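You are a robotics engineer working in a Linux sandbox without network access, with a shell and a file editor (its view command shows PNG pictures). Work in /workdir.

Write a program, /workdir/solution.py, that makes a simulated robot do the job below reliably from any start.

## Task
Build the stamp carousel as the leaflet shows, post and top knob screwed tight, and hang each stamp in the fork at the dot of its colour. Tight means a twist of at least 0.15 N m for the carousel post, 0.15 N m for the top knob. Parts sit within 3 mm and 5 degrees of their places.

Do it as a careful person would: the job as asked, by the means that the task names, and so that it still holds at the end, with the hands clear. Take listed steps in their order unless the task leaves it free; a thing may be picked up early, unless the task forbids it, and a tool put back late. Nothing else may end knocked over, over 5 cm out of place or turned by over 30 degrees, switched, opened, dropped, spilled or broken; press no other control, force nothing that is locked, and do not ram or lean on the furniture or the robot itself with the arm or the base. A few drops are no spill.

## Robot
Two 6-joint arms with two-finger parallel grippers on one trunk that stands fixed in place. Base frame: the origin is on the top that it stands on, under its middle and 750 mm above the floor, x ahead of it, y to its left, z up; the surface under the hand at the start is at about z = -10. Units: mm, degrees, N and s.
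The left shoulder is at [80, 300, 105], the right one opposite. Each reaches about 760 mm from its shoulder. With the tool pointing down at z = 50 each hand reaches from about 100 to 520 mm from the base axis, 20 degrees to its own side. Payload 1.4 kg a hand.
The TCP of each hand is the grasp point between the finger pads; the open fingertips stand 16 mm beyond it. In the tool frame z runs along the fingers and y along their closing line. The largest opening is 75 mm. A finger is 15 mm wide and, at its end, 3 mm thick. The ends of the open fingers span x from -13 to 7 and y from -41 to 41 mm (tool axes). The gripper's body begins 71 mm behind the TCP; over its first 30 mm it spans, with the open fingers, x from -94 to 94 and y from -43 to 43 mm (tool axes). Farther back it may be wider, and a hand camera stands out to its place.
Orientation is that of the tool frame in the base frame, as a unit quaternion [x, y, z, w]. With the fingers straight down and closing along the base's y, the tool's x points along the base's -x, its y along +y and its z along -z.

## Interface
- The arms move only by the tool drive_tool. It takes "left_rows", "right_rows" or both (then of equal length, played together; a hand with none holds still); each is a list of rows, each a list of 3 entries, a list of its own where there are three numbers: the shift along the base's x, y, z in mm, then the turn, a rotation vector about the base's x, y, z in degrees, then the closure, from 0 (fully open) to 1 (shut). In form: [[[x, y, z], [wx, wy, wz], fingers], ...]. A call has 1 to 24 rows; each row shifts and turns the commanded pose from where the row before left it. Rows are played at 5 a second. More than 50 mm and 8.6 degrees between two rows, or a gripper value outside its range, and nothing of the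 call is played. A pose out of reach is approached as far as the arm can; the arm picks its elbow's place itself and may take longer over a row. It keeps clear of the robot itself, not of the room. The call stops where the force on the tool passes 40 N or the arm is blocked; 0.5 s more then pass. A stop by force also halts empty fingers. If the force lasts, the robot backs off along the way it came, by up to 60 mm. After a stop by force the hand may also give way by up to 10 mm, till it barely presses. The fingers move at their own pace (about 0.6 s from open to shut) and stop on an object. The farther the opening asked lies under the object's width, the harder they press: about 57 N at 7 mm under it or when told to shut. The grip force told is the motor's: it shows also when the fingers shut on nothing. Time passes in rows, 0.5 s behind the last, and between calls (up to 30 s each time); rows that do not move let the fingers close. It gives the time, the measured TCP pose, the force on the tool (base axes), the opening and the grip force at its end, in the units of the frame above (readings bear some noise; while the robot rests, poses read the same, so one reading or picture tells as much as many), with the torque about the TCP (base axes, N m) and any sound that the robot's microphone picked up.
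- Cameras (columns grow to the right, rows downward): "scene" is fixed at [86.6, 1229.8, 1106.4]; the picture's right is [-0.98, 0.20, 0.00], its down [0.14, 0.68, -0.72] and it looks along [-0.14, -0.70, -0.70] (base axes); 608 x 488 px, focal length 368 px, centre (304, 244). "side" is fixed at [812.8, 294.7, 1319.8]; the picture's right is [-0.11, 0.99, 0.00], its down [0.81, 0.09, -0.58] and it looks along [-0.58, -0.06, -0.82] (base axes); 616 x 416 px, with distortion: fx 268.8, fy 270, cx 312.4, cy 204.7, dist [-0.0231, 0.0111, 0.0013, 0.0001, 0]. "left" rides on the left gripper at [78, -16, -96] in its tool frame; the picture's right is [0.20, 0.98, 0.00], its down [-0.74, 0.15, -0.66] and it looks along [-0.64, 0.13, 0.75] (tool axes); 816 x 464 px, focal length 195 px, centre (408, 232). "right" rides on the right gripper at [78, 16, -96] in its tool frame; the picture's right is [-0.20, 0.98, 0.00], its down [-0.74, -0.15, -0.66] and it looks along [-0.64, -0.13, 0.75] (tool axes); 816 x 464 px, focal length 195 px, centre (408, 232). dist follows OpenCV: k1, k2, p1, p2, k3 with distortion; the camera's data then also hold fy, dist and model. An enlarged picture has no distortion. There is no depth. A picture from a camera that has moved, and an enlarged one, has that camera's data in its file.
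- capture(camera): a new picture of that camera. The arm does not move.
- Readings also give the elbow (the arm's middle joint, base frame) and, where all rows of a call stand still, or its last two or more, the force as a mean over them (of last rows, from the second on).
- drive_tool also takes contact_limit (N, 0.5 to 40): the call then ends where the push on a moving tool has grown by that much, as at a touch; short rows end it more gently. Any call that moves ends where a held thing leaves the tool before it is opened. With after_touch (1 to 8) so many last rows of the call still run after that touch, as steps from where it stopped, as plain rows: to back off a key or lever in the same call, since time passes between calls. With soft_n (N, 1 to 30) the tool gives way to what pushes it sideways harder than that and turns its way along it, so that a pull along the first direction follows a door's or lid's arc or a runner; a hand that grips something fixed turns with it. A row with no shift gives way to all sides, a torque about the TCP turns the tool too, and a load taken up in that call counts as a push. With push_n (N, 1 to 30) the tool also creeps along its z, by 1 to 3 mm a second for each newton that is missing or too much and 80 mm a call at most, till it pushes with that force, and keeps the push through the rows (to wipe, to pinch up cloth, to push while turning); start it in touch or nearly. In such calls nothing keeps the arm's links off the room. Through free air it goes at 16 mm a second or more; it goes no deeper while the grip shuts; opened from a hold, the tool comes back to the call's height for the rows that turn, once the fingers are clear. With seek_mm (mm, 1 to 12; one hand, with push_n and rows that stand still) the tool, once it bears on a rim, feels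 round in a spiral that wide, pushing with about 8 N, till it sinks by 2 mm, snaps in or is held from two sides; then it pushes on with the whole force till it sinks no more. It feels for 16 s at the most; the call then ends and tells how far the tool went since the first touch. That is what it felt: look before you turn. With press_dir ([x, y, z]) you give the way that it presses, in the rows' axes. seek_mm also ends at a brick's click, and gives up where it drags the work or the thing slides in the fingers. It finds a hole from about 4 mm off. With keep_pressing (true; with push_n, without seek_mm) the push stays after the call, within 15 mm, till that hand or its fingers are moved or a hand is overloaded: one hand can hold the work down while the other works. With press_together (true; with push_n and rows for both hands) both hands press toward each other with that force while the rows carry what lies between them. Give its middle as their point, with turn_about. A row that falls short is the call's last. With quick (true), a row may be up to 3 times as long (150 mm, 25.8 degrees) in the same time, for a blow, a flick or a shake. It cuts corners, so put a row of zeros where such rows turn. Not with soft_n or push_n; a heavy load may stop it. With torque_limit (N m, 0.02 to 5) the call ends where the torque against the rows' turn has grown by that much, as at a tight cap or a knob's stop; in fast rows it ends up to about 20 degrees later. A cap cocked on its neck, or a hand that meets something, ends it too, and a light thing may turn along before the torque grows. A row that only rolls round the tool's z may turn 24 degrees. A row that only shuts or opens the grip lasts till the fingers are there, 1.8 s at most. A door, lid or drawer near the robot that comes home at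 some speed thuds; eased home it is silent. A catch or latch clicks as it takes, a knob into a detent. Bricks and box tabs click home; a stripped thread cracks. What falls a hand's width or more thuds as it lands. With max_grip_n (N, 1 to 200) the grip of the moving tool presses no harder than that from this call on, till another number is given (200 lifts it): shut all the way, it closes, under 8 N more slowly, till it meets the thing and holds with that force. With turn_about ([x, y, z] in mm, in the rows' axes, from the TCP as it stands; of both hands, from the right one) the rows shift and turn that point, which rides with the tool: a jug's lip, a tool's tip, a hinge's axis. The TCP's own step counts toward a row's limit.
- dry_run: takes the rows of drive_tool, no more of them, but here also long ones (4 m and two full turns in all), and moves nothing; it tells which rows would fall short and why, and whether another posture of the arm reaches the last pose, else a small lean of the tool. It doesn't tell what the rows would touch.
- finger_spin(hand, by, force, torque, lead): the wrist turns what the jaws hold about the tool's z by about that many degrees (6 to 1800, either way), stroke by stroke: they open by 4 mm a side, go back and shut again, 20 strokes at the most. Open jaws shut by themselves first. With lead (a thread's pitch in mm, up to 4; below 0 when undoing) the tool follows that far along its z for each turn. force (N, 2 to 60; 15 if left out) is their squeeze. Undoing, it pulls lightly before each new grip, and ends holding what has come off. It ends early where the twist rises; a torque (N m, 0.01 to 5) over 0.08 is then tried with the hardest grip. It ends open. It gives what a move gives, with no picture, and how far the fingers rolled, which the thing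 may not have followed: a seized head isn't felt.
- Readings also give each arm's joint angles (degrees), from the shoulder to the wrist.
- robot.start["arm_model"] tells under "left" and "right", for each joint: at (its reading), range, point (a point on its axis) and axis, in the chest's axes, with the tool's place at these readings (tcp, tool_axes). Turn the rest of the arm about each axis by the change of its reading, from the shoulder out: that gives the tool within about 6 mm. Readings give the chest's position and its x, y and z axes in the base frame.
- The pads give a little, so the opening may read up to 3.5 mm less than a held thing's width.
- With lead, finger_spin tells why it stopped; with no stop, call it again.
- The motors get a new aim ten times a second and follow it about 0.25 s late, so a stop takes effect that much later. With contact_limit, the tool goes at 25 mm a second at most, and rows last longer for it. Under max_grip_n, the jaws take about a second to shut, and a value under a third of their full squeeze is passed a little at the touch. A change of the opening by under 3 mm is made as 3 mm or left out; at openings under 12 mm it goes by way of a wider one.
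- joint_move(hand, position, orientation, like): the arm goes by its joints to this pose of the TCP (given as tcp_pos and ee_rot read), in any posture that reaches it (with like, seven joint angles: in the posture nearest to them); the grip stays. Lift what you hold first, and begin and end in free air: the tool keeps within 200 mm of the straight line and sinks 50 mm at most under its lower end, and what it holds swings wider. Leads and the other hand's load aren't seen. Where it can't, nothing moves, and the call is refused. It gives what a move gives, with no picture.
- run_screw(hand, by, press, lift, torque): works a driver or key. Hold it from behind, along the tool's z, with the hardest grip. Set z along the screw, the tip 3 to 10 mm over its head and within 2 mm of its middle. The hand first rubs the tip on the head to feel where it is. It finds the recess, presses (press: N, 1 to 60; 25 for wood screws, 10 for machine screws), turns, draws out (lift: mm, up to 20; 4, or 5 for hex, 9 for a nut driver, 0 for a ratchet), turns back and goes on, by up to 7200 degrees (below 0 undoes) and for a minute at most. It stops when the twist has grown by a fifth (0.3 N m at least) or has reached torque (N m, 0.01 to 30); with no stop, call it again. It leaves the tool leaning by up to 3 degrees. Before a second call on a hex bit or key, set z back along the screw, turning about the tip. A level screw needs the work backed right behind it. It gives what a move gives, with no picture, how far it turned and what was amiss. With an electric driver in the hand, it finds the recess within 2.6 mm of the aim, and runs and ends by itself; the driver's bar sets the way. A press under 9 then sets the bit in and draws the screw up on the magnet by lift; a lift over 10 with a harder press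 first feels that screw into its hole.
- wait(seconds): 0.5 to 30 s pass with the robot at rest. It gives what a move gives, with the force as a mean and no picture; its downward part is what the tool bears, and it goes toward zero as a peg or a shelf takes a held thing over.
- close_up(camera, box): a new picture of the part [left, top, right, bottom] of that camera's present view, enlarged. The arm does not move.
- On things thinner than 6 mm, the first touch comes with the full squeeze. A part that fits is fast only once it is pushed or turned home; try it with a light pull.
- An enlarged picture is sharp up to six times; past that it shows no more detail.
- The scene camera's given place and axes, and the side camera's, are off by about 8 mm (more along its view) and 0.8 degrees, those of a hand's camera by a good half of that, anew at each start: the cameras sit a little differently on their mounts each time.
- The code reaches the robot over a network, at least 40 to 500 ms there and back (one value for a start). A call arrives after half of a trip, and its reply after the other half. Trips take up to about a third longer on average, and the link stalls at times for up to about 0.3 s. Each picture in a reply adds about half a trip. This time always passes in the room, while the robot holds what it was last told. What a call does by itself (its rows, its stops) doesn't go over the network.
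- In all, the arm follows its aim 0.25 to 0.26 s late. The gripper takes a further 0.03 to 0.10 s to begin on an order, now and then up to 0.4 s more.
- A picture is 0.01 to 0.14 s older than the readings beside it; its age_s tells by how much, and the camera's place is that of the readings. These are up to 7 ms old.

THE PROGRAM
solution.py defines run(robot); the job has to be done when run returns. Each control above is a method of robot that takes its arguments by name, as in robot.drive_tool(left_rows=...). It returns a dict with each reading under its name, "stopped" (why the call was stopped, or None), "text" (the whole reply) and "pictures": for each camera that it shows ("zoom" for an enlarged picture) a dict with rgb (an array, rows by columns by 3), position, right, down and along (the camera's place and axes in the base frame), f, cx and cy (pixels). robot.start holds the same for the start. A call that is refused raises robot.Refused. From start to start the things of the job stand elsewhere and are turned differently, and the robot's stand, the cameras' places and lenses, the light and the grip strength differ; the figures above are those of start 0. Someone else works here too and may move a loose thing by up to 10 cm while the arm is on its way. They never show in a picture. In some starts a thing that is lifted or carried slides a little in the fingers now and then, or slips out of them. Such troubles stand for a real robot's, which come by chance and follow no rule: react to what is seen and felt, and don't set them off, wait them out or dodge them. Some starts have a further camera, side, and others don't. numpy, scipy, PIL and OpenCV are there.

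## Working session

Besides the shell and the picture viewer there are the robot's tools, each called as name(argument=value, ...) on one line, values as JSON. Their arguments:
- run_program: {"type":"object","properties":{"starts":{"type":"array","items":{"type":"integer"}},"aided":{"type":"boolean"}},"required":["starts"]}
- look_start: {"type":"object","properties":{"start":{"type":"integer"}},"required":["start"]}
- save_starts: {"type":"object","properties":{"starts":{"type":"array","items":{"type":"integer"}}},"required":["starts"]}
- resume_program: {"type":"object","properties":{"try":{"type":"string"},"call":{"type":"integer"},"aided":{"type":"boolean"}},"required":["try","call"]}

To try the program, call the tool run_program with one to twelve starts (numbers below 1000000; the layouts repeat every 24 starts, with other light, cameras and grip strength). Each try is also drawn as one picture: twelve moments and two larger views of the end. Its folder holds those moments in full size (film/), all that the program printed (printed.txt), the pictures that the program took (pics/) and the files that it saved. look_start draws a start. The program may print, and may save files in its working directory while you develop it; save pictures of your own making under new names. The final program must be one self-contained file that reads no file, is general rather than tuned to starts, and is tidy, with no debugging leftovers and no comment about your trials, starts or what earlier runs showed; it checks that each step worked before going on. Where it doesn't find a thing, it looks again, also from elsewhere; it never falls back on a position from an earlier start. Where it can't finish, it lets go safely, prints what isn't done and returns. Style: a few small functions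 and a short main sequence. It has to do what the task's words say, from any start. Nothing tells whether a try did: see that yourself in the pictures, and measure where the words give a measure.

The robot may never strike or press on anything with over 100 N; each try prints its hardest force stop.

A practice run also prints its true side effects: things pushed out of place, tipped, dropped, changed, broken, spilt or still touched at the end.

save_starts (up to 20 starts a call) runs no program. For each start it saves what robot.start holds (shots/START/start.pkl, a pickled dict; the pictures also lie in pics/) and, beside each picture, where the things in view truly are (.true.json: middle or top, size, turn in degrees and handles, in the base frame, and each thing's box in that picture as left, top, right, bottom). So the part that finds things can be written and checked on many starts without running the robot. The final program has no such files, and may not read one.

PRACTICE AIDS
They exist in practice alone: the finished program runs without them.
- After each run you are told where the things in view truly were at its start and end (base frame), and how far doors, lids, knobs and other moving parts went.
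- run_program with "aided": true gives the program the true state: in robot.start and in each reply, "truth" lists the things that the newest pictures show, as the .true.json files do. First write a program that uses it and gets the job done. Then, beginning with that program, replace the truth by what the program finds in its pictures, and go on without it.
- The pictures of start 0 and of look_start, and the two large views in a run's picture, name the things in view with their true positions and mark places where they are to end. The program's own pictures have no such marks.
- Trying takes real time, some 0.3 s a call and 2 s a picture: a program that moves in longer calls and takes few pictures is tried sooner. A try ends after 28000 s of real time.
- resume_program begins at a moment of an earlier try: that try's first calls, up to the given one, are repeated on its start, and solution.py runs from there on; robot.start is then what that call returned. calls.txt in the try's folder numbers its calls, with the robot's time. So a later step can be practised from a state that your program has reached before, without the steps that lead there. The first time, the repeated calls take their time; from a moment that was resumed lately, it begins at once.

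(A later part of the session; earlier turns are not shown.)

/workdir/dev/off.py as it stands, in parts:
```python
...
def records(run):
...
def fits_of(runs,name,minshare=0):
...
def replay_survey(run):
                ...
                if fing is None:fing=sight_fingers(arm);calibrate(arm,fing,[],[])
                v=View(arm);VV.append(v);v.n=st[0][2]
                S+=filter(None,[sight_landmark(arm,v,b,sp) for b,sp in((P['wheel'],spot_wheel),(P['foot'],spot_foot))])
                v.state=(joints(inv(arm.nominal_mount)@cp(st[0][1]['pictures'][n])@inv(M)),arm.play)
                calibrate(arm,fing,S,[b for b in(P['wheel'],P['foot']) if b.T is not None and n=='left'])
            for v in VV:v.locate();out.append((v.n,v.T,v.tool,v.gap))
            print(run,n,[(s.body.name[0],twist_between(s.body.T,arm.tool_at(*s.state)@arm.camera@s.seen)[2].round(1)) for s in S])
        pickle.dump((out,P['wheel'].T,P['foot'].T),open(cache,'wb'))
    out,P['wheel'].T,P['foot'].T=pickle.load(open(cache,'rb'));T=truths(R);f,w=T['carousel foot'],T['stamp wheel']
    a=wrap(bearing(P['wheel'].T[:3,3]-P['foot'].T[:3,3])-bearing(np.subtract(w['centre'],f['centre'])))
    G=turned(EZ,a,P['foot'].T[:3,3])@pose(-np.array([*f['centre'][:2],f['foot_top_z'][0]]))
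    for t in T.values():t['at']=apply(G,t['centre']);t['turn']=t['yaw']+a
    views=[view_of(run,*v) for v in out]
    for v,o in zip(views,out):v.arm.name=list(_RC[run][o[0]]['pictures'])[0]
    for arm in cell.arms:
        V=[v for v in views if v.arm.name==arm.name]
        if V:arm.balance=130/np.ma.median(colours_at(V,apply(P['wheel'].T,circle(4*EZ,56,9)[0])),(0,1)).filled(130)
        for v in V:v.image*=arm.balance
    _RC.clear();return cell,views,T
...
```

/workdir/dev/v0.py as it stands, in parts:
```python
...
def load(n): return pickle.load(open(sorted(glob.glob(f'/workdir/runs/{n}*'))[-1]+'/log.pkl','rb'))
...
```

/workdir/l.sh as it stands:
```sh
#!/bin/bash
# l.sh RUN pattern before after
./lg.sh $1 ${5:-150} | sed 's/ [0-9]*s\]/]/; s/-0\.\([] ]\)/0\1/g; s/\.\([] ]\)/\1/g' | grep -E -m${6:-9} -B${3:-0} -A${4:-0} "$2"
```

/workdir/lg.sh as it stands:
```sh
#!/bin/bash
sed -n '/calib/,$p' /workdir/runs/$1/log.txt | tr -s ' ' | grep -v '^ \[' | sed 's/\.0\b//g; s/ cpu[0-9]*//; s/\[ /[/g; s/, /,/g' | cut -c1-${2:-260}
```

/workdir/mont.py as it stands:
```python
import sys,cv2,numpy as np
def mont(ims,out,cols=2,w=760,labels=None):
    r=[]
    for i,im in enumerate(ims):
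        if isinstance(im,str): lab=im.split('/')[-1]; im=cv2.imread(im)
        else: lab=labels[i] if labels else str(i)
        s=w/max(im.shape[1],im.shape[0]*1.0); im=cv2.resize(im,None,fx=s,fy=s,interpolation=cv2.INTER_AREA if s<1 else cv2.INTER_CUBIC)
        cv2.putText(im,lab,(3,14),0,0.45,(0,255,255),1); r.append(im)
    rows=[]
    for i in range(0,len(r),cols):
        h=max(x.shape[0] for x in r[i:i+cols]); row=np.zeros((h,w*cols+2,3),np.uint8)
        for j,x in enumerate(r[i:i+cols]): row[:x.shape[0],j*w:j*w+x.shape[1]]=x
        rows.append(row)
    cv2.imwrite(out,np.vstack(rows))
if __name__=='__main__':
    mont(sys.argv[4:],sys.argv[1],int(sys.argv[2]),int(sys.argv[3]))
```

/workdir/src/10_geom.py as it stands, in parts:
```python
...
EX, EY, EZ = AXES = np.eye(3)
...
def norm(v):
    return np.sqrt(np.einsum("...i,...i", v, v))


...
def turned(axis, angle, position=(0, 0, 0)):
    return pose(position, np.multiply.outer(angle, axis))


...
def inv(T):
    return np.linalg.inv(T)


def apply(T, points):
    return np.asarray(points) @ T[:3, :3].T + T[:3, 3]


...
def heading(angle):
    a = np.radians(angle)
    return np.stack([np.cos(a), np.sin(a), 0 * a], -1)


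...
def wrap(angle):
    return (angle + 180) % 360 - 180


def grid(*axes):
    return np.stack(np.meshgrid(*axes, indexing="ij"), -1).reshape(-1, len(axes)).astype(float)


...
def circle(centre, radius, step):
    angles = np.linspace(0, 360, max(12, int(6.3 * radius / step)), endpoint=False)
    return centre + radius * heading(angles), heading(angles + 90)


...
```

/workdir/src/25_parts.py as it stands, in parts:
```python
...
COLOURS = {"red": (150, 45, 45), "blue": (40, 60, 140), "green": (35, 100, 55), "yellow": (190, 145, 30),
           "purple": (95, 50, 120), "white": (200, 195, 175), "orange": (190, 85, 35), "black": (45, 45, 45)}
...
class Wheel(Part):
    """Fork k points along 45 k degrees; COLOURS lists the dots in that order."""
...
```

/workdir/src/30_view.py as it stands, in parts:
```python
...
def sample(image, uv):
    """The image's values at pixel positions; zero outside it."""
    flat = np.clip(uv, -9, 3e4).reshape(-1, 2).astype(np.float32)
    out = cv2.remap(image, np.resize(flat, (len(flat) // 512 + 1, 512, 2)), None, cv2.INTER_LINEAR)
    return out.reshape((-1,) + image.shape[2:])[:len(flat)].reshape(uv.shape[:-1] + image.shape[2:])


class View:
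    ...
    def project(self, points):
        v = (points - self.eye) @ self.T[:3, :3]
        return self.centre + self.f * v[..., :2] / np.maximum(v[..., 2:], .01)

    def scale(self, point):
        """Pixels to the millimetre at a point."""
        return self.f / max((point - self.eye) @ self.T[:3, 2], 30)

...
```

View /workdir/runs/022_start16/film.png

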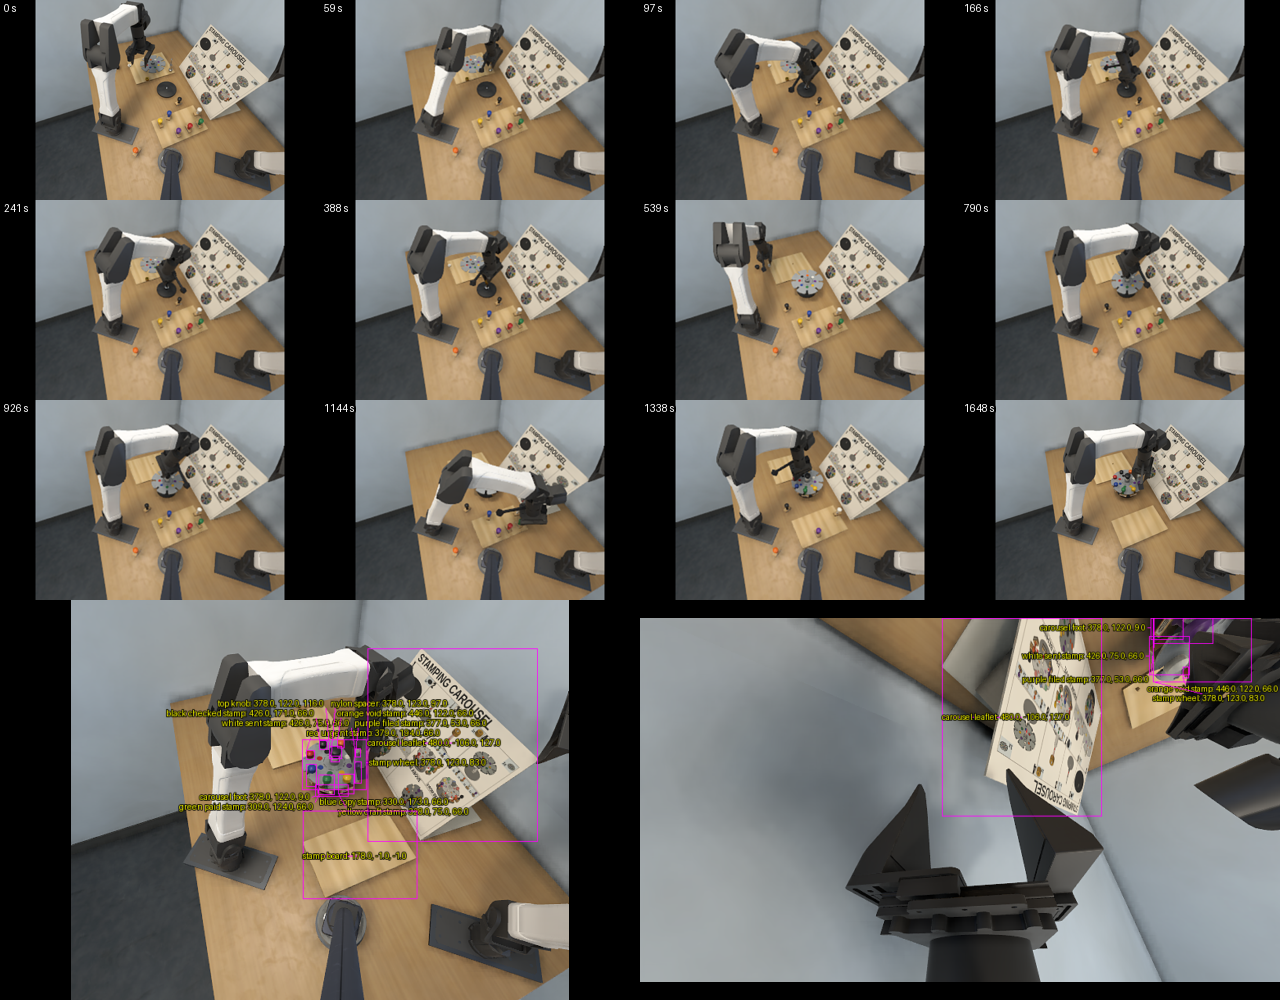

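```bash
cd /workdir && ./lg.sh 022_start5 170 | tail -42; echo; ./lg.sh 022_start8 220 | tail -22
```

```text
[422 1220s] did set_aside blue stamp:[295,-307,34] y-61 t0
[422 1220s] grasp right 0 15 cost 11
[424 1225s] fit#103 green stamp 0.74 at [453.4 -402.9 5.8] lean 1.1 moved [0.3 0.7 -2.2 0.5 -0.9 -0.7] err [-3. -1. -2.] y-1 t0
[424 1225s] fit#104 green stamp 0.70 at [453.3 -403. 5.5] lean 0.8 moved [-0.1 -0.1 -0.3 0.2 -0.8 0.2] err [-3. -1. -2.] y-1 t0
[426 1233s] rock settle [451.8 -403.5 97.8] [-0.2 -0.2 0.3 0.1 0. -0. ] [6. -0. 2.] 39.3
[428 1241s] rock settle [451.4 -402.9 68.3] [-1. 0.3 -1.7 0.1 0.3 -0.1] [4. -0. 0.] 39.3
[431 1245s] fit#105 green stamp 0.61 at [453.7 -401.2 35. ] lean 2.4 moved [2.1 1.4 -3. -0.4 -1.9 1. ] err [-3. 1. -1.] y0 t2
[431 1245s] did pick green stamp:[448,-401,62] y67 t2
[433 1251s] fit#106 green stamp 0.69 at [264.6 -206.8 46.6] lean 1.2 moved [-1.3 0.3 2.3 0. 0.2 -0.2] err [-1. -1. -3.] y1 t1
[434 1251s] fit#107 yellow stamp 0.50 at [335.7 -119. 2.9] lean 1.2 moved [0.5 -0. -0.3 0.4 0.2 -1.2] err [-3. 1. 0.] y-2 t3
[436 1259s] rock settle [271.2 -198.3 107.9] [0.2 0.1 0.2 -0. -0.1 0.1] [-1. -1. -1.] 21.4
[437 1259s] fit#108 green stamp 0.66 at [272.5 -197.2 46.5] lean 1.2 moved [-0.2 0.8 1.2 0.1 0. -0.4] err [-1. -0. -2.] y0 t1
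[438 1259s] fit#109 yellow stamp 0.55 at [336.2 -118.5 2.5] lean 1.4 moved [0.5 0.5 -0.3 0.3 0.1 -0.2] err [-2. 1. -1.] y-2 t3
[439 1266s] rock settle [274.2 -195.2 107.4] [-0.1 0.2 0.1 -0.1 -0. -0.1] [3. 2. 0.] 21.4
[440 1266s] fit#110 green stamp 0.60 at [275.5 -193.9 45.9] lean 1.5 moved [0. -0.2 -0.1 0.3 -0.1 -0.1] err [-1. -1. -3.] y-1 t2
[441 1266s] fit#111 yellow stamp 0.60 at [336.1 -118.5 2.8] lean 1.7 moved [-0.1 -0. 0.3 0.3 0. 0.1] err [-2. 0. -1.] y-1 t3
[443 1274s] rock settle [290.5 -177.3 107.4] [0.1 -1. -0.6 0. 0.2 0.1] [1. 0. -1.] 21.4
[444 1274s] fit#112 yellow stamp 0.68 at [336.4 -120.2 2.6] lean 1 moved [0.3 -1.7 -0.2 -0.8 -0.1 0.3] err [-2. -0. -2.] y-1 t0
[445 1280s] rock lower [291.4 -174. 100.9] [0.1 0.2 0.6 0.2 0.1 -0.2] [3. 1. 1.] 21.4
[446 1286s] rock lower [290. -173.4 97.4] [-1.2 0.8 3.5 0.4 -0.2 0.1] [1. 0. 1.] 21.4
[447 1292s] rock lower [289.5 -172.8 97.1] [-1.7 1.4 6.7 0.7 -0.3 0.2] [0. -1. 2.] 21.4
[450 1296s] fit#113 yellow stamp 0.45 at [337. -120.3 2.8] lean 1.1 moved [-1.4 -0.1 0.2 0.2 0. -1.2] err [-3. -1. 1.] y-2 t3
[450 1296s] did hang green stamp:[287,-169,64] y-38 t3
[450 1296s] grasp right 8 105 cost 10
[452 1300s] fit#114 blue stamp 0.76 at [300.1 -308.3 5.1] lean 1 moved [-0.3 0.4 -0.2 0.3 -0.2 -0.5] err [-2. 1. -3.] y-0 t0
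[452 1300s] fit#115 blue stamp 0.75 at [300.2 -308.3 4.9] lean 0.8 moved [0. 0. -0.2 0.3 -0.7 0.1] err [-1. 1. -3.] y-0 t0
[453 1306s] rock settle [294.2 -312.5 96.7] [-1. -0. -0.6 -0.1 0.1 -0. ] [-3. -0. -1.] 39.3
[455 1314s] rock settle [297.9 -309.8 70. ] [-0.4 -0.1 0. 0.1 0.1 -0. ] [1. 0. -1.] 39.3
[458 1318s] fit#116 blue stamp 0.68 at [299.8 -308.7 34.8] lean 1.2 moved [0.4 0. 0.1 0.2 -0.5 -0.2] err [-1. -0. -2.] y-0 t0
[458 1318s] did pick blue stamp:[294,-306,63] y-61 t0
[460 1322s] fit#117 blue stamp 0.65 at [225.5 -125.9 45.8] lean 0.8 moved [0. -0. -0. 0. -0.1 -0. ] err [-1. 1. -2.] y0 t1
[461 1322s] fit#118 yellow stamp 0.41 at [337.8 -119.4 2.3] lean 0.9 moved [-1.2 -1.1 -0.5 -0.2 -0.1 -1.2] err [-1. 0. 1.] y-1 t3
[463 1330s] rock settle [236.3 -127.6 110.1] [-0.2 0.3 -0.7 0.1 0. -0.1] [1. 1. 0.] 21.9
[464 1330s] fit#119 blue stamp 0.63 at [237.6 -126.3 46.2] lean 0.9 moved [-0.1 0.1 -0.1 0. 0.1 0.3] err [-1. 1. -3.] y-1 t1
[465 1330s] fit#120 yellow stamp 0.37 at [336.8 -120.5 2.6] lean 0.6 moved [-1. -1.1 0.3 -0.2 0.1 -1. ] err [-3. -0. 1.] y-2 t3
[466 1337s] rock settle [239.3 -126.4 111.2] [-0.2 0.5 -0.3 -0. 0.1 0.2] [2. 1. -1.] 21.9
[467 1337s] fit#121 blue stamp 0.72 at [240. -125.7 48. ] lean 0.6 moved [-0.6 -0.3 0.6 -0.1 -0. -0.3] err [-2. 1. -2.] y-0 t1
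[468 1337s] fit#122 yellow stamp 0.41 at [336.3 -120.2 2.6] lean 0.6 moved [-0.6 0.3 -0. -0. -0. -0.3] err [-4. -0. 1.] y-2 t3
[470 1345s] rock settle [264. -125.3 109.9] [-0.9 -0.6 -1. -0.2 0.2 -0. ] [-1. -1. -2.] 21.9
[471 1345s] fit#123 yellow stamp 0.18 at [340.9 -111.9 1.7] lean 0.6 moved [0.7 0.3 -0.9 0. 0.2 0.5] err [9. 9. 1.] y5 t3
[471 1345s] TROUBLE the carousel is not where it was ['run','hang','refit_stack']
[471 1345s] END

[355 1056s] fit#72 yellow stamp 0.67 at [286.2 114.4 48.2] lean 0.5 moved [1.5 0.6 -1.5 -0. -0.4 0. ] err [1. -0. -3.] y0 t1
[356 1056s] fit#73 knob 0.73 at [316.1 208.9 2.3] lean 0.4 moved [-0.1 -0.2 0.2 0.1 -0.1 -0.5] err [1. -1. 2.] y-0 t0
[357 1062s] rock settle [284.7 118.7 113. ] [0.2 0.5 -0.5 0.2 0.1 -0.1] [2. -1. 0.] 21.6
[358 1062s] fit#74 yellow stamp 0.68 at [287. 118.3 47.4] lean 0.1 moved [-1.8 -0.7 2.3 -0.1 0.1 0.3] err [1. -1. -3.] y-1 t1
[359 1062s] fit#75 knob 0.74 at [315.6 208.2 2.7] lean 0.4 moved [-0.4 -0.8 0.4 0. 0. -0.7] err [0. -2. 2.] y-0 t0
[361 1069s] rock settle [291.6 141. 113.2] [0.2 -0.6 -0.7 0. 0.1 -0.2] [2. -2. 0.] 21.6
[362 1069s] fit#76 knob 0.78 at [315.5 208.2 2.4] lean 0.4 moved [-0.1 -0. -0.3 -0.1 0.1 -0.4] err [0. -1. 2.] y-0 t0
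[363 1075s] rock lower [290.4 143.5 106.4] [-1. -0.6 0.2 -0.2 -0.1 0. ] [1. -1. 0.] 21.6
[364 1080s] rock lower [291.2 142.1 101. ] [-0.1 -2. 1.6 -0.4 -0.3 0.1] [4. -1. 2.] 21.4
[367 1084s] fit#77 yellow stamp 0.41 at [315.2 208. 3.1] lean 0.3 moved [-0.4 -0.1 0.7 0.4 -0.1 -0. ] err [-1. 2. 1.] y-3 t3
[367 1084s] did hang yellow stamp:[295,141,60] y-17 t3
[367 1084s] grasp left 0 180 cost 19
[369 1088s] fit#78 blue stamp 0.72 at [198.9 149.7 -2.2] lean 0.3 moved [1.1 -1.6 -2.2 -0.3 -0.1 -0.2] err [-0. -1. -2.] y-0 t0
[369 1088s] fit#79 blue stamp 0.73 at [198.9 149.7 -2.3] lean 0.2 moved [0. 0. -0.2 -0.2 -0. -0. ] err [-0. -1. -2.] y-0 t0
[370 1093s] rock settle [197.7 150.9 88.8] [-1.2 0.8 -0.8 -0. 0.2 -0. ] [-2. 2. -2.] 38.5
[372 1101s] rock settle [199.2 149.7 63. ] [0.3 -0.2 0.8 -0.1 -0. 0.1] [1. -0. -0.] 38.5
[375 1105s] fit#80 blue stamp 0.66 at [199.7 149.4 25.6] lean 1 moved [0.3 -0.5 -0.5 -0.8 0.2 -0.4] err [1. -1. -2.] y-0 t1
[375 1105s] did pick blue stamp:[202,151,49] y128 t1
[377 1109s] fit#81 blue stamp 0.68 at [193.7 336.8 27.1] lean 0.7 moved [-0.1 -0.1 0.6 0.2 -0.3 0.2] err [0. 1. -3.] y-0 t0
[379 1112s] TEXT drive_tool left hand out of reach,approached as far as the arm can: row 1 (row 1: the arm would meet the robot's body; short by 3 mm and 3 degrees)
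[379 1112s] TROUBLE out of reach ['run','hang','clear_round','set_aside','put_down','hover','settle','_rock','rock','_drive','drive']
[379 1112s] END
```

```bash
cd /workdir && python3 mont.py pics/m.png 2 780 runs/022_start5/fits/{113,120,122,123}* && ./l.sh 022_start16 TROUBLE 8 0 170
```

```text
[395] fit#95 green stamp 0.68 at [295.7 107.8 46 ] lean 0.3 moved [-0.9 0.7 1 -0.1 0 0.1] err [-1 0 0] y-0 t1
[396] fit#96 yellow stamp 0.43 at [391.3 124.7 1.2] lean 0 moved [0.2 0.5 -0.2 0.1 0.1 0.2] err [1 0 1] y2 t3
[398] rock settle [321.6 112.4 110.9] [0.5 -0.1 0.6 -0.1 -0.2 0.1] [1 -1 0] 21.3
[399] fit#97 yellow stamp 0.60 at [389.7 125.3 3.4] lean 0.6 moved [-1.6 0.6 2.2 0.3 -0.6 0.8] err [-1 0 1] y2 t1
[400] rock lower [320.3 112.2 104.2] [-0.2 -0.1 0.2 -0.2 0 -0.1] [2 0 0] 21.3
[401] rock lower [321.1 111.5 100.8] [0.7 -0.7 3.6 -0.5 -0.5 -0.1] [-2 2 0] 21.3
[402] rock lower [321.5 111.1 100.3] [1 -1.2 6.6 -0.7 -0.8 -0.1] [0 0 3] 21.3
[405] fit#98 yellow stamp 0.34 at [391.4 125.2 2.8] lean 1.1 moved [1.7 -0.1 -0.6 -0.2 -0.5 -1 ] err [0 0 3] y2 t4
[405] TROUBLE the carousel is not where it was ['run','hang','refit_stack']
```

View /workdir/pics/m.png

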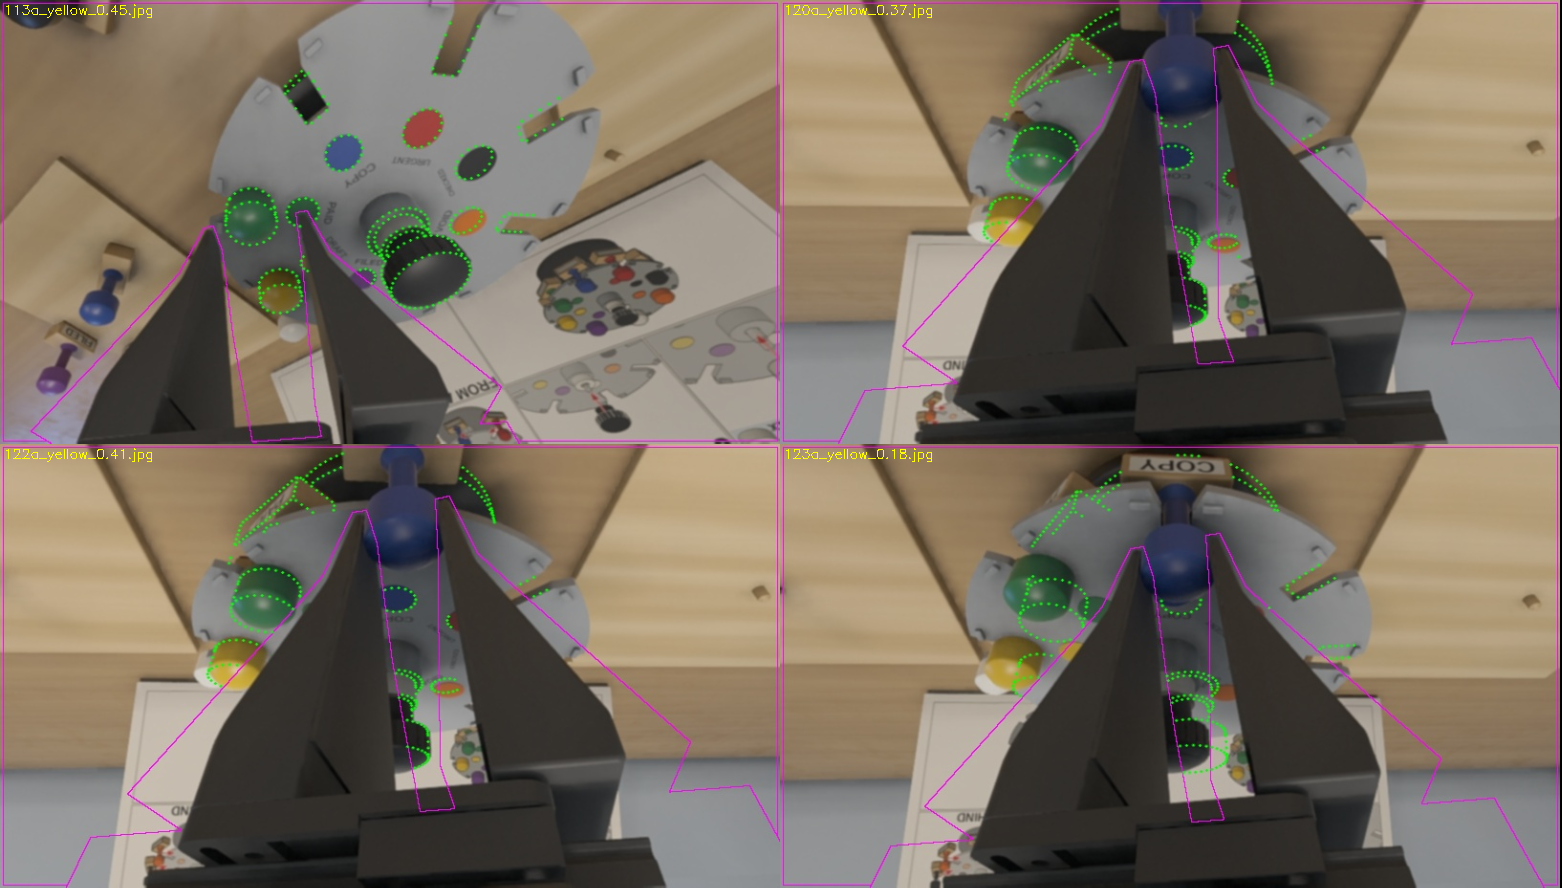

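```bash
cd /workdir && cat > dev/h1.py <<'E'
from off import *
R=records('022_start16');last={}
hist={}
for n,name,kw,r in R:
    for t in r.get('truth') or []:
        if 'centre' in t and t['centre'][2]>50 and n>360:
            k=(tuple(t['centre']),t['yaw'],t['tilt'],tuple(t['foot_top_z']))
            if last.get(t['name'])!=k: hist.setdefault(t['name'],[]).append((n,k));last[t['name']]=k
for k,v in hist.items():
    print(k,' | '.join(f"{n} {np.int32(x[0])} y{x[1]:.0f} t{x[2]:.0f} {x[3]}" for n,x in v[-4:]))
print([ (n,x[1],x[2]) for n,x in hist['stamp wheel']])
print(R[-1][3]['truth'][3])
# rectified wheel
run,k,V,T,O=[x for x in fits_of(['022_start5'],'wheel') if x[1]==113][0]
g=grid(np.arange(-100,100,.2),np.arange(-100,100,.2),[4]).reshape(1000,1000,3).swapaxes(0,1)[::-1]
im=sample(V[0].image,V[0].project(apply(T,g)))
im=np.uint8(im[...,::-1].clip(0,255)).copy()
for r in (80,85,90): cv2.circle(im,(500,500),r*5,(0,255,0),1)
cv2.imwrite('pics/m.png',im)
E
python3 dev/h1.py
```

```text
brass collar 569 [378 122  68] y76 t3 (62.0, 75.0) | 570 [378 122  69] y76 t4 (62.0, 75.0) | 571 [378 122  68] y76 t3 (62.0, 75.0) | 572 [378 123  68] y76 t0 (63.0, 74.0)
yellow draft stamp 569 [327  75  63] y-48 t3 (32.0, 95.0) | 570 [328  75  63] y-48 t4 (32.0, 95.0) | 571 [328  75  64] y-48 t3 (33.0, 95.0) | 572 [328  75  66] y-48 t0 (36.0, 96.0)
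stamp wheel 569 [378 122  84] y179 t3 (68.0, 99.0) | 570 [378 122  84] y180 t4 (67.0, 100.0) | 571 [378 123  83] y179 t3 (70.0, 97.0) | 572 [378 123  83] y179 t0 (74.0, 93.0)
nylon spacer 569 [378 122  98] y2 t3 (92.0, 103.0) | 570 [378 122  98] y2 t4 (92.0, 103.0) | 571 [378 123  98] y2 t3 (92.0, 103.0) | 572 [378 123  97] y1 t0 (93.0, 102.0)
carousel post 361 [378 122  61] y-151 t0 (11.0, 112.0)
top knob 458 [378 123 116] y83 t0 (103.0, 128.0) | 459 [378 122 116] y83 t0 (103.0, 128.0) | 487 [378 123 116] y83 t0 (103.0, 128.0) | 488 [378 122 116] y83 t0 (103.0, 128.0)
carousel leaflet 361 [ 480 -106  127] y-144 t0 (-5.0, 260.0)
green paid stamp 569 [308 124  67] y-92 t3 (35.0, 98.0) | 570 [309 124  67] y-92 t4 (35.0, 98.0) | 571 [309 124  66] y-92 t3 (35.0, 97.0) | 572 [309 124  66] y-92 t0 (36.0, 96.0)
blue copy stamp 569 [330 173  69] y-135 t3 (38.0, 101.0) | 570 [330 173  70] y-134 t4 (38.0, 101.0) | 571 [330 173  68] y-134 t3 (37.0, 99.0) | 572 [330 173  66] y-135 t0 (36.0, 96.0)
red urgent stamp 569 [379 194  70] y-178 t3 (40.0, 101.0) | 570 [378 195  71] y-178 t4 (40.0, 102.0) | 571 [378 194  69] y-178 t3 (39.0, 100.0) | 572 [379 194  66] y-178 t0 (36.0, 96.0)
black checked stamp 569 [426 171  69] y138 t3 (37.0, 100.0) | 570 [426 172  69] y139 t4 (38.0, 101.0) | 571 [426 172  68] y138 t3 (37.0, 99.0) | 572 [426 171  66] y138 t0 (36.0, 96.0)
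orange void stamp 569 [445 122  66] y90 t3 (34.0, 97.0) | 570 [445 123  66] y90 t4 (34.0, 97.0) | 571 [445 123  66] y90 t3 (35.0, 97.0) | 572 [446 122  66] y90 t0 (36.0, 96.0)
white sent stamp 569 [426  75  63] y44 t3 (32.0, 94.0) | 570 [426  76  63] y44 t4 (31.0, 94.0) | 571 [426  75  64] y44 t3 (33.0, 95.0) | 572 [426  75  66] y44 t0 (36.0, 96.0)
purple filed stamp 569 [377  53  62] y0 t1 (32.0, 93.0) | 570 [378  53  62] y1 t1 (32.0, 92.0) | 571 [378  53  63] y0 t3 (32.0, 93.0) | 572 [377  53  66] y0 t0 (36.0, 96.0)
[(361, -170.0, 0), (373, -171.0, 0), (374, -170.0, 4), (375, -169.0, 4), (376, -169.0, 3), (377, -169.0, 3), (398, -169.0, 1), (400, -169.0, 0), (401, -169.0, 4), (402, -168.0, 4), (403, -168.0, 4), (428, -172.0, 4), (430, -174.0, 4), (431, -173.0, 4), (432, -173.0, 4), (456, -172.0, 4), (457, -173.0, 4), (458, -175.0, 4), (459, -175.0, 4), (481, -175.0, 3), (482, -175.0, 3), (485, -177.0, 4), (486, -179.0, 4), (487, -179.0, 4), (488, -178.0, 3), (510, -176.0, 3), (511, -177.0, 3), (514, -178.0, 3), (515, -178.0, 4), (516, -177.0, 2), (517, -177.0, 2), (537, -177.0, 1), (538, -177.0, 1), (540, -176.0, 1), (541, -177.0, 1), (542, -177.0, 0), (565, -179.0, 0), (568, 179.0, 0), (569, 179.0, 3), (570, 180.0, 4), (571, 179.0, 3), (572, 179.0, 0)]
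{'name': 'blue copy stamp', 'centre': [330.0, 173.0, 66.0], 'size': [40.0, 23.0, 60.0], 'yaw': -135.0, 'tilt': 0, 'foot_top_z': [36.0, 96.0]}
```

View /workdir/pics/m.png

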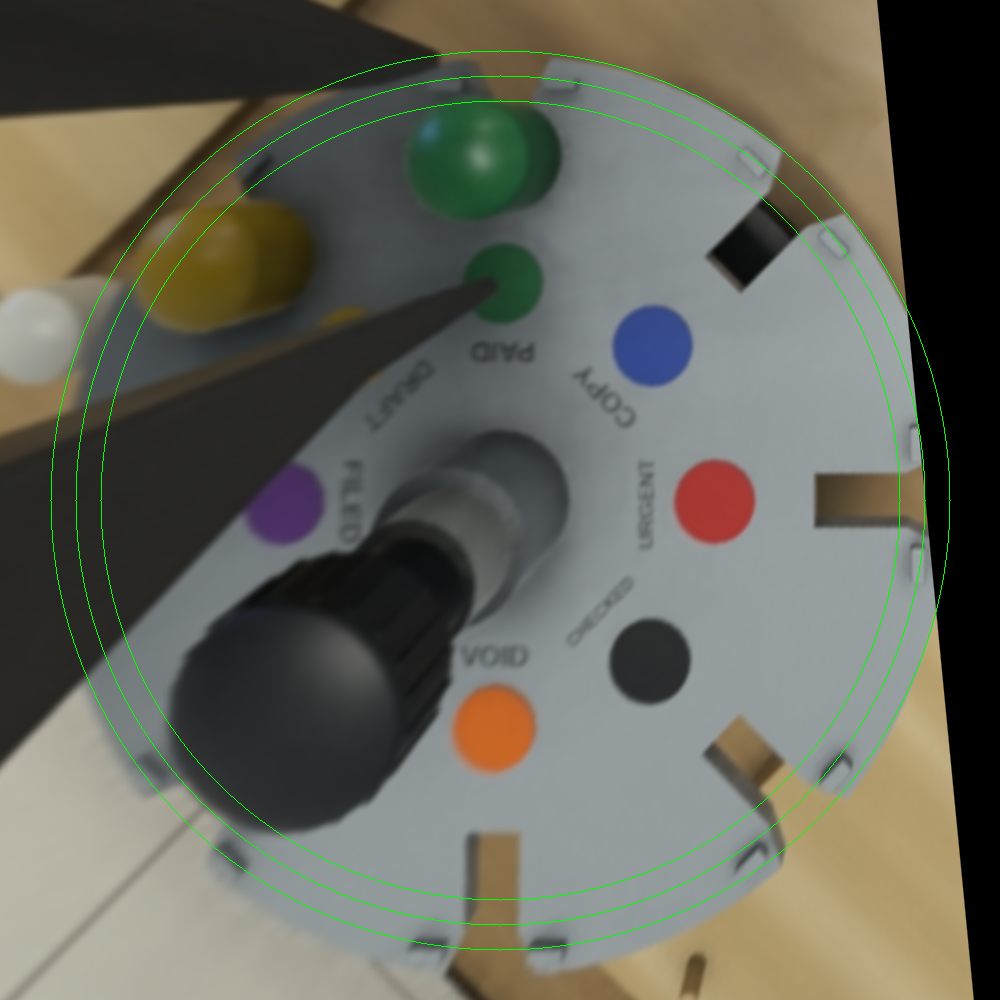

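```bash
cd /workdir
cat > dev/h2.py <<'E'
from off import *
for run in sys.argv[1:]:
  R=records(run);hist={};W=None
  for n,name,kw,r in R:
    T={t['name']:t for t in r.get('truth') or [] if 'centre' in t}
    W=T.get('stamp wheel')
    for k,t in T.items():
        if W and k.endswith('stamp') and t['centre'][2]>50:
            d=np.subtract(t['centre'],W['centre']);rr=norm(d[:2])
            if rr<80:hist.setdefault(k,[]).append(f"{n}:{rr:.1f}/{wrap(t['yaw']-W['yaw']-45*list(COLOURS).index(k.split()[0])):.0f}")
  for k,v in hist.items():print(k.split()[0],*v[:7],'..',v[-1])
E
python3 dev/h2.py 022_start16 022_start5; ./l.sh 022_start16 'did hang red' 14 0 150;  ./l.sh 022_start16 'did hang black' 14 0 150
```

```text
yellow 370:73.0/-1 371:73.0/-1 372:73.0/-1 373:69.4/-1 374:68.8/-2 375:69.6/-3 376:69.1/-3 .. 573:69.3/-2
green 397:69.2/-2 398:68.2/-1 399:68.2/-1 400:70.2/-1 401:69.4/-1 402:69.4/-2 403:68.2/-2 .. 573:69.0/-1
blue 425:74.9/-1 426:72.7/-2 427:72.7/-2 428:68.4/0 429:69.0/0 430:68.2/2 431:68.2/1 .. 573:69.3/1
red 453:72.6/0 454:71.4/-1 455:71.4/-1 456:70.5/-1 457:71.4/0 458:70.3/2 459:70.3/3 .. 573:71.0/3
black 470:61.2/-28 481:71.6/0 482:71.6/0 483:71.6/0 484:69.4/0 485:68.7/2 486:67.9/4 .. 573:67.9/4
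orange 510:70.2/-2 511:70.1/-1 512:70.1/-1 513:69.1/0 514:68.0/0 515:68.0/1 516:67.0/0 .. 573:68.0/1
white 537:68.8/0 538:69.4/0 539:69.4/0 540:67.4/-1 541:68.8/0 542:68.8/0 543:68.8/0 .. 573:67.9/0
purple 565:71.0/1 566:71.0/2 567:71.0/2 568:69.0/2 569:69.0/1 570:69.0/1 571:70.0/1 .. 573:70.0/1
yellow 396:72.7/0 397:71.6/1 398:71.6/1 399:68.5/1 400:69.5/1 401:68.6/1 402:68.5/0 .. 471:68.2/1
green 442:70.9/0 443:70.3/1 444:70.3/1 445:67.4/1 446:68.0/2 447:67.9/2 448:67.3/4 .. 471:67.9/4
blue 469:71.1/0 470:72.1/0 471:72.1/0 .. 471:72.1/0
[447] fit#116 red stamp 0.58 at [379.5 225.6 46 ] lean 2.5 moved [-0.7 0.7 1.3 -0.1 -0.3 -0.1] err [1 -2 -2] y-1 t2
[447] fit#117 red stamp 0.58 at [379.5 225.7 46 ] lean 2.5 moved [0.1 0 0.2 -0.1 -0.2 -0.1] err [1 -2 -2] y-1 t2
[448] fit#118 yellow stamp 0.45 at [392.8 123.1 3.3] lean 3 moved [1 -0.4 -0.3 -0.2 -0.7 0.3] err [-1 1 1] y2 t4
[450] rock settle [375.9 220.9 111.1] [-0.3 -0.4 0.4 0 -0.1 -0.1] [-1 1 -1] 21.3
[451] fit#119 red stamp 0.56 at [380.1 219 46.4] lean 3 moved [0 -0.1 -0.1 0.1 0 -0.1] err [1 -1 -2] y-1 t2
[451] fit#120 red stamp 0.56 at [380.1 219 46.4] lean 3 moved [0 -0.1 -0.1 0.1 0 -0.1] err [1 -1 -2] y-1 t2
[451] fit#121 red stamp 0.52 at [380.1 218.9 46.3] lean 3 moved [0.2 -0.2 -0.3 0 0 -0.5] err [2 -1 -2] y-1 t2
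[452] fit#122 yellow stamp 0.46 at [392.8 123.3 3.8] lean 3.1 moved [0 0.2 0.5 0 -0.2 0.3] err [-1 1 1] y2 t4
[454] rock settle [379.3 195.5 111.7] [0.8 -0.9 -0.2 0.1 -0.1 -0.1] [-1 1 -2] 21.3
[455] fit#123 yellow stamp 0.51 at [393.5 123.6 3.9] lean 3.2 moved [0.7 0.2 0.1 0.1 -0.1 0.1] err [-1 1 1] y2 t4
[456] rock lower [379.1 194.9 105.2] [0.4 0.7 0.5 -0.1 0 0.2] [0 1 -1] 21.3
[457] rock lower [379.1 195.1 101 ] [0.4 0.9 2.8 0 -0.4 -0.1] [0 0 0] 21.3
[458] rock lower [380.9 195.6 99.9] [2.2 1.4 5.9 -0.2 -1 0.2] [1 1 3] 21.3
[461] fit#124 yellow stamp 0.40 at [393.1 124.1 4.4] lean 3.2 moved [-0.4 0.5 0.5 -0.5 0.2 -0.9] err [1 1 0] y3 t4
[461] did hang red stamp:[372,192,63] y-172 t4
[476] fit#131 black stamp 0.58 at [455.4 202.4 50.5] lean 3 moved [0.1 -0.6 -0.1 0 0 -0.1] err [0 1 -3] y-0 t3
[476] fit#132 black stamp 0.58 at [455.4 202.4 50.5] lean 3 moved [0 -1.2 1.3 0 0 -0.1] err [0 1 -3] y-0 t3
[477] fit#133 yellow stamp 0.48 at [393.2 122.7 2.4] lean 3.1 moved [-0.6 -0.9 -0.5 0 0 0 ] err [0 1 -2] y2 t4
[478] rock settle [450.2 199 109.9] [0.1 -0.1 -1.6 0.1 0 -0.2] [1 1 -1] 21.3
[479] fit#134 black stamp 0.49 at [452.9 197.4 47 ] lean 3 moved [0 0.5 -1.1 0 0.1 0.1] err [-1 1 -2] y-1 t3
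[479] fit#135 black stamp 0.49 at [452.9 197.4 47 ] lean 3 moved [0 0.5 -1.1 0 0.1 0.1] err [-1 1 -2] y-1 t3
[479] fit#136 black stamp 0.50 at [452.9 197.4 46.9] lean 3 moved [0 -1.3 1.4 0 0.1 -0.1] err [-1 1 -2] y-1 t3
[480] fit#137 yellow stamp 0.47 at [393 122.6 2.9] lean 3.1 moved [-0.2 0 0.6 -0.2 0.1 -1.1] err [0 1 -1] y2 t4
[482] rock settle [434.4 181.2 110.1] [0.7 1.1 -1.4 0 0 0.1] [0 1 -1] 21.3
[483] fit#138 yellow stamp 0.55 at [392.8 122.2 3.3] lean 3 moved [-0.2 -0.4 0.3 -0.1 0.3 0.1] err [1 1 0] y3 t3
[484] rock lower [433.6 178.5 103.8] [0.6 0.2 0.8 0 0.1 -0.1] [4 -2 2] 21.3
[485] rock lower [434 177.5 99.9] [1.1 -0.7 3.1 -0.3 -0.4 0 ] [-3 1 -2] 21.3
[486] rock lower [435.4 176.3 99.4] [2.4 -1.9 6.4 -0.7 -1.2 0 ] [-1 1 0] 21.3
[489] fit#139 black stamp 0.51 at [392.5 122.3 3.4] lean 3 moved [-0.3 0.1 0.2 -0.4 0.4 -1 ] err [1 0 0] y-5 t3
[489] did hang black stamp:[425,172,65] y141 t3
```

```bash
cd /workdir && cat > dev/h1.py <<'E'
from off import *
acc=[]
g=grid(np.arange(55,97,.06),np.arange(-12,45,.06),[4]);g=g.reshape(700,-1,3).swapaxes(0,1)[::-1]
for run,k,V,T,O in fits_of(['022_start8','022_start16'],'wheel',.65):
    if k>70: continue
    v=V[0];w=Wheel();w.T=T
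    for j in range(8):
      for s in (1,-1):
        U=T@turned(EZ,45*j)
        e=apply(inv(U),v.eye)
        if e[0]>60 or v.scale(apply(U,80*EX))<3.5: continue
        uv=v.project(apply(U,g[::2,::2]*(1,s,1)))
        if (sample(v.free,uv)<2).any(): continue
        acc.append(sample(v.image,uv))
print(len(acc))
im=cv2.resize(np.uint8(np.mean(acc,0)[...,::-1].clip(0,255)),None,fx=2,fy=2)
def px(p): return int((p[0]-55)/.06),int((45-p[1])/.06)
for a in np.arange(0,30,1.): cv2.circle(im,px(88.7*heading(a)),1+(a%5==0),(0,255,0),-1)
for x in range(60,92,2): cv2.circle(im,px((x,5.28)),1+(x%10==0),(0,0,255),-1)
cv2.imwrite('pics/m.png',im)
E
sed -i 's/1+(a%5==0)/1+int(a%5==0)/' dev/h1.py; python3 dev/h1.py
```

```text
0
numpy/_core/fromnumeric.py:3860: RuntimeWarning: Mean of empty slice.
  return _methods._mean(a, axis=axis, dtype=dtype,
numpy/_core/_methods.py:144: RuntimeWarning: invalid value encountered in scalar divide
  ret = ret.dtype.type(ret / rcount)
Traceback (most recent call last):
  File "/workdir/dev/h1.py", line 16, in <module>
    im=cv2.resize(np.uint8(np.mean(acc,0)[...,::-1].clip(0,255)),None,fx=2,fy=2)
                           ~~~~~~~~~~~~~~^^^^^^^^^^
IndexError: invalid index to scalar variable.
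```

View /workdir/pics/m.png

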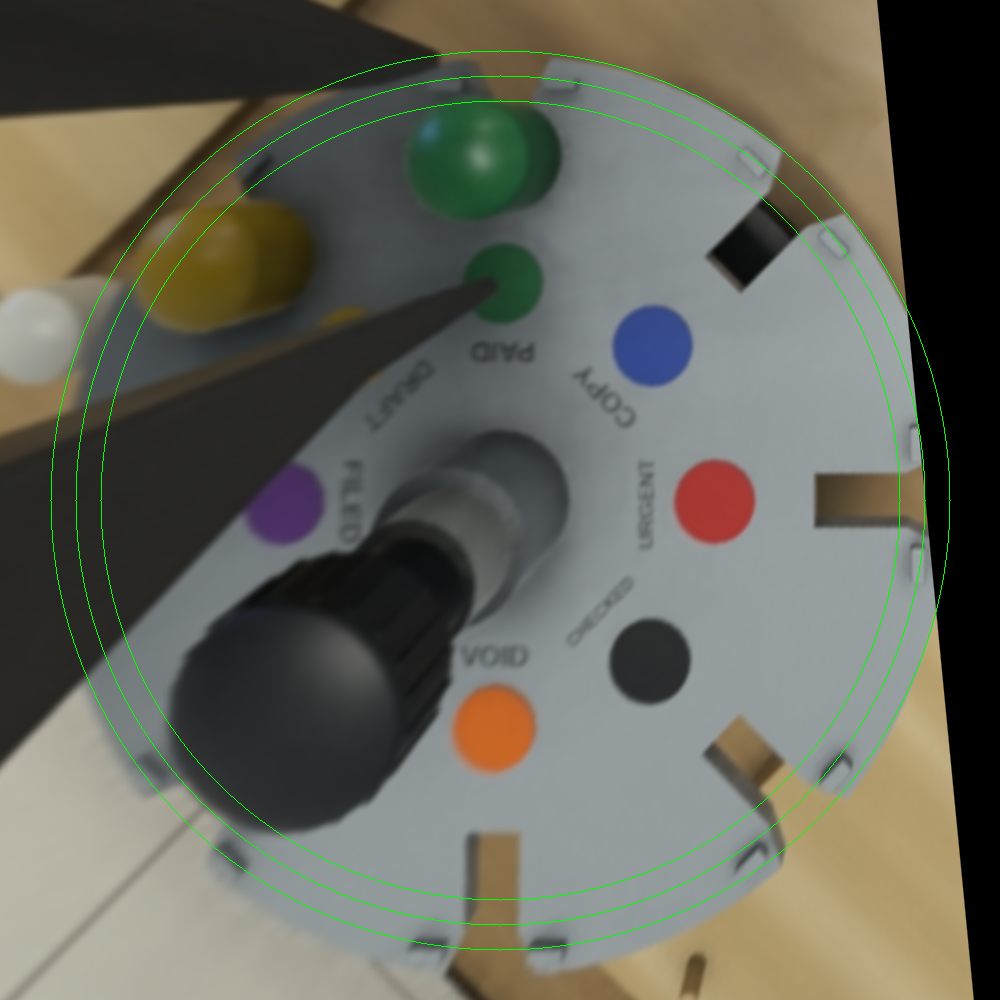

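```bash
cd /workdir && sed -i 's/<3.5: continue/<1.5: continue/' dev/h1.py; python3 dev/h1.py
```

```text
170
```

View /workdir/pics/m.png

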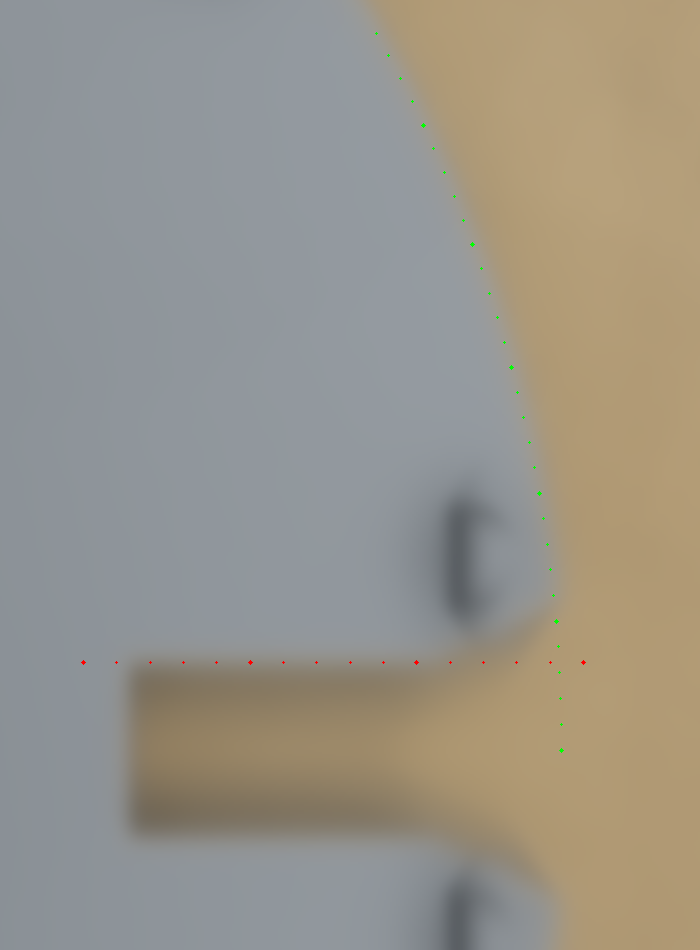

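```bash
cd /workdir && cat dev/truth.py dev/g2.py; python3 - <<'E'
import sys,glob,json,collections
S=collections.defaultdict(dict)
for d in glob.glob('shots/*'):
    s=int(d.split('/')[1])
    for f in glob.glob(d+'/pics/*.true.json'):
        J=json.load(open(f)); J=J if isinstance(J,list) else J.get('things',J)
        for t in J:
            if 'tilt' in t: S[s][t['name']]=t
C=collections.defaultdict(list)
for s in sorted(S):
    for n,t in S[s].items():
        if t['tilt']>3 and t['centre'][2]>-50: C[n].append(f"{s}:{t['tilt']}")
for n,v in C.items(): print(n,*v)
print(collections.Counter(n for s in S for n,t in S[s].items() if t['centre'][2]>-50))
E
```

```text
import json,glob,os
def truth(s):
    T={}
    for f in glob.glob(f'/workdir/shots/{s}/pics/*.true.json'):
        for t in json.load(open(f))['things']:
            if 'size' in t and t['centre'][2]>-50: T[t['name']]=t
    return T
def starts(): return sorted(int(x) for x in os.listdir('/workdir/shots') if os.path.exists(f'/workdir/shots/{x}/start.pkl'))
@harness
def run(robot):
    cell = Cell(robot); rng = np.random.default_rng(1); arm = cell.arms[0]
    arm.follow(np.linspace(arm.q, PARKED, 9)[1:])
    base = arm.mount @ turned(EZ, -50) @ turned(EY, 155, (340, 0, 40)); q = arm.solve(base)
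    arm.follow(np.linspace(arm.q, q, 9)[1:])
    bias = arm.lead(q, 0); band = (arm.lead(q, 1) - bias) * [1, 1, -1, -1, -1, 1]; mid = q - arm.error(q, 0) + bias
    def show(tag):
        r = robot.wait(seconds=4); arm.take(r)
        log(tag, twist_between(base, arm.tool_at(arm.motors, 0)), r['left_wrist_force'], r['left_wrist_torque'])
    wave = np.r_[np.repeat(np.geomspace(1.8, .5, 11) * (-1) ** np.arange(11), 2), 0, 0]
    for k in range(7): arm.drive(mid + wave[:, None] * band, quick=True); show('dither')
    for k in range(3): show('wait')
    for k in range(4): arm.drive([mid, mid]); show('still')
    for k in range(6): arm.drive([mid + .1 * band, mid, mid]); show('tiny')
    for k in range(5): arm.drive(mid + np.linspace(-4, 1, 12)[:, None] * band, quick=True); show('ramp')
    for k in range(4): arm.drive([mid + .9 * band, mid + band]); show('tiny engaged')
red urgent stamp 0:19 21:88 24:19 45:88 48:19
green paid stamp 0:88 18:17 22:88 24:88 42:17 46:88 48:88
carousel post 0:97 1:91 2:97 9:97 11:97 13:91 14:97 15:91 17:97 24:97 25:91 26:97 33:97 35:97 37:91 38:97 39:91 41:97 48:97 49:91 50:97 57:97 59:97 73:91 74:97 97:91 98:97 121:91 122:97
purple filed stamp 2:93 3:17 20:88 26:93 27:17 44:88 50:93 51:17 74:93 98:93 122:93
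blue copy stamp 3:16 27:16 51:16
orange void stamp 3:21 18:22 19:88 23:93 27:21 42:22 43:88 47:93 51:21 71:93 91:88 95:93 115:88 119:93
brass collar 6:30 22:34 30:30 46:34 54:30 78:30 102:30
white sent stamp 12:88 13:88 20:22 36:88 37:88 44:22 60:88
black checked stamp 20:76 44:76
nylon spacer 23:34 47:34 95:34 119:34
Counter({'carousel foot': 77, 'red urgent stamp': 77, 'green paid stamp': 77, 'white sent stamp': 77, 'stamp wheel': 77, 'carousel post': 77, 'purple filed stamp': 76, 'black checked stamp': 76, 'blue copy stamp': 75, 'yellow draft stamp': 75, 'orange void stamp': 75, 'top knob': 75, 'brass collar': 72, 'carousel parts board': 70, 'nylon spacer': 69, 'stamp board': 55, 'carousel leaflet': 38})
```

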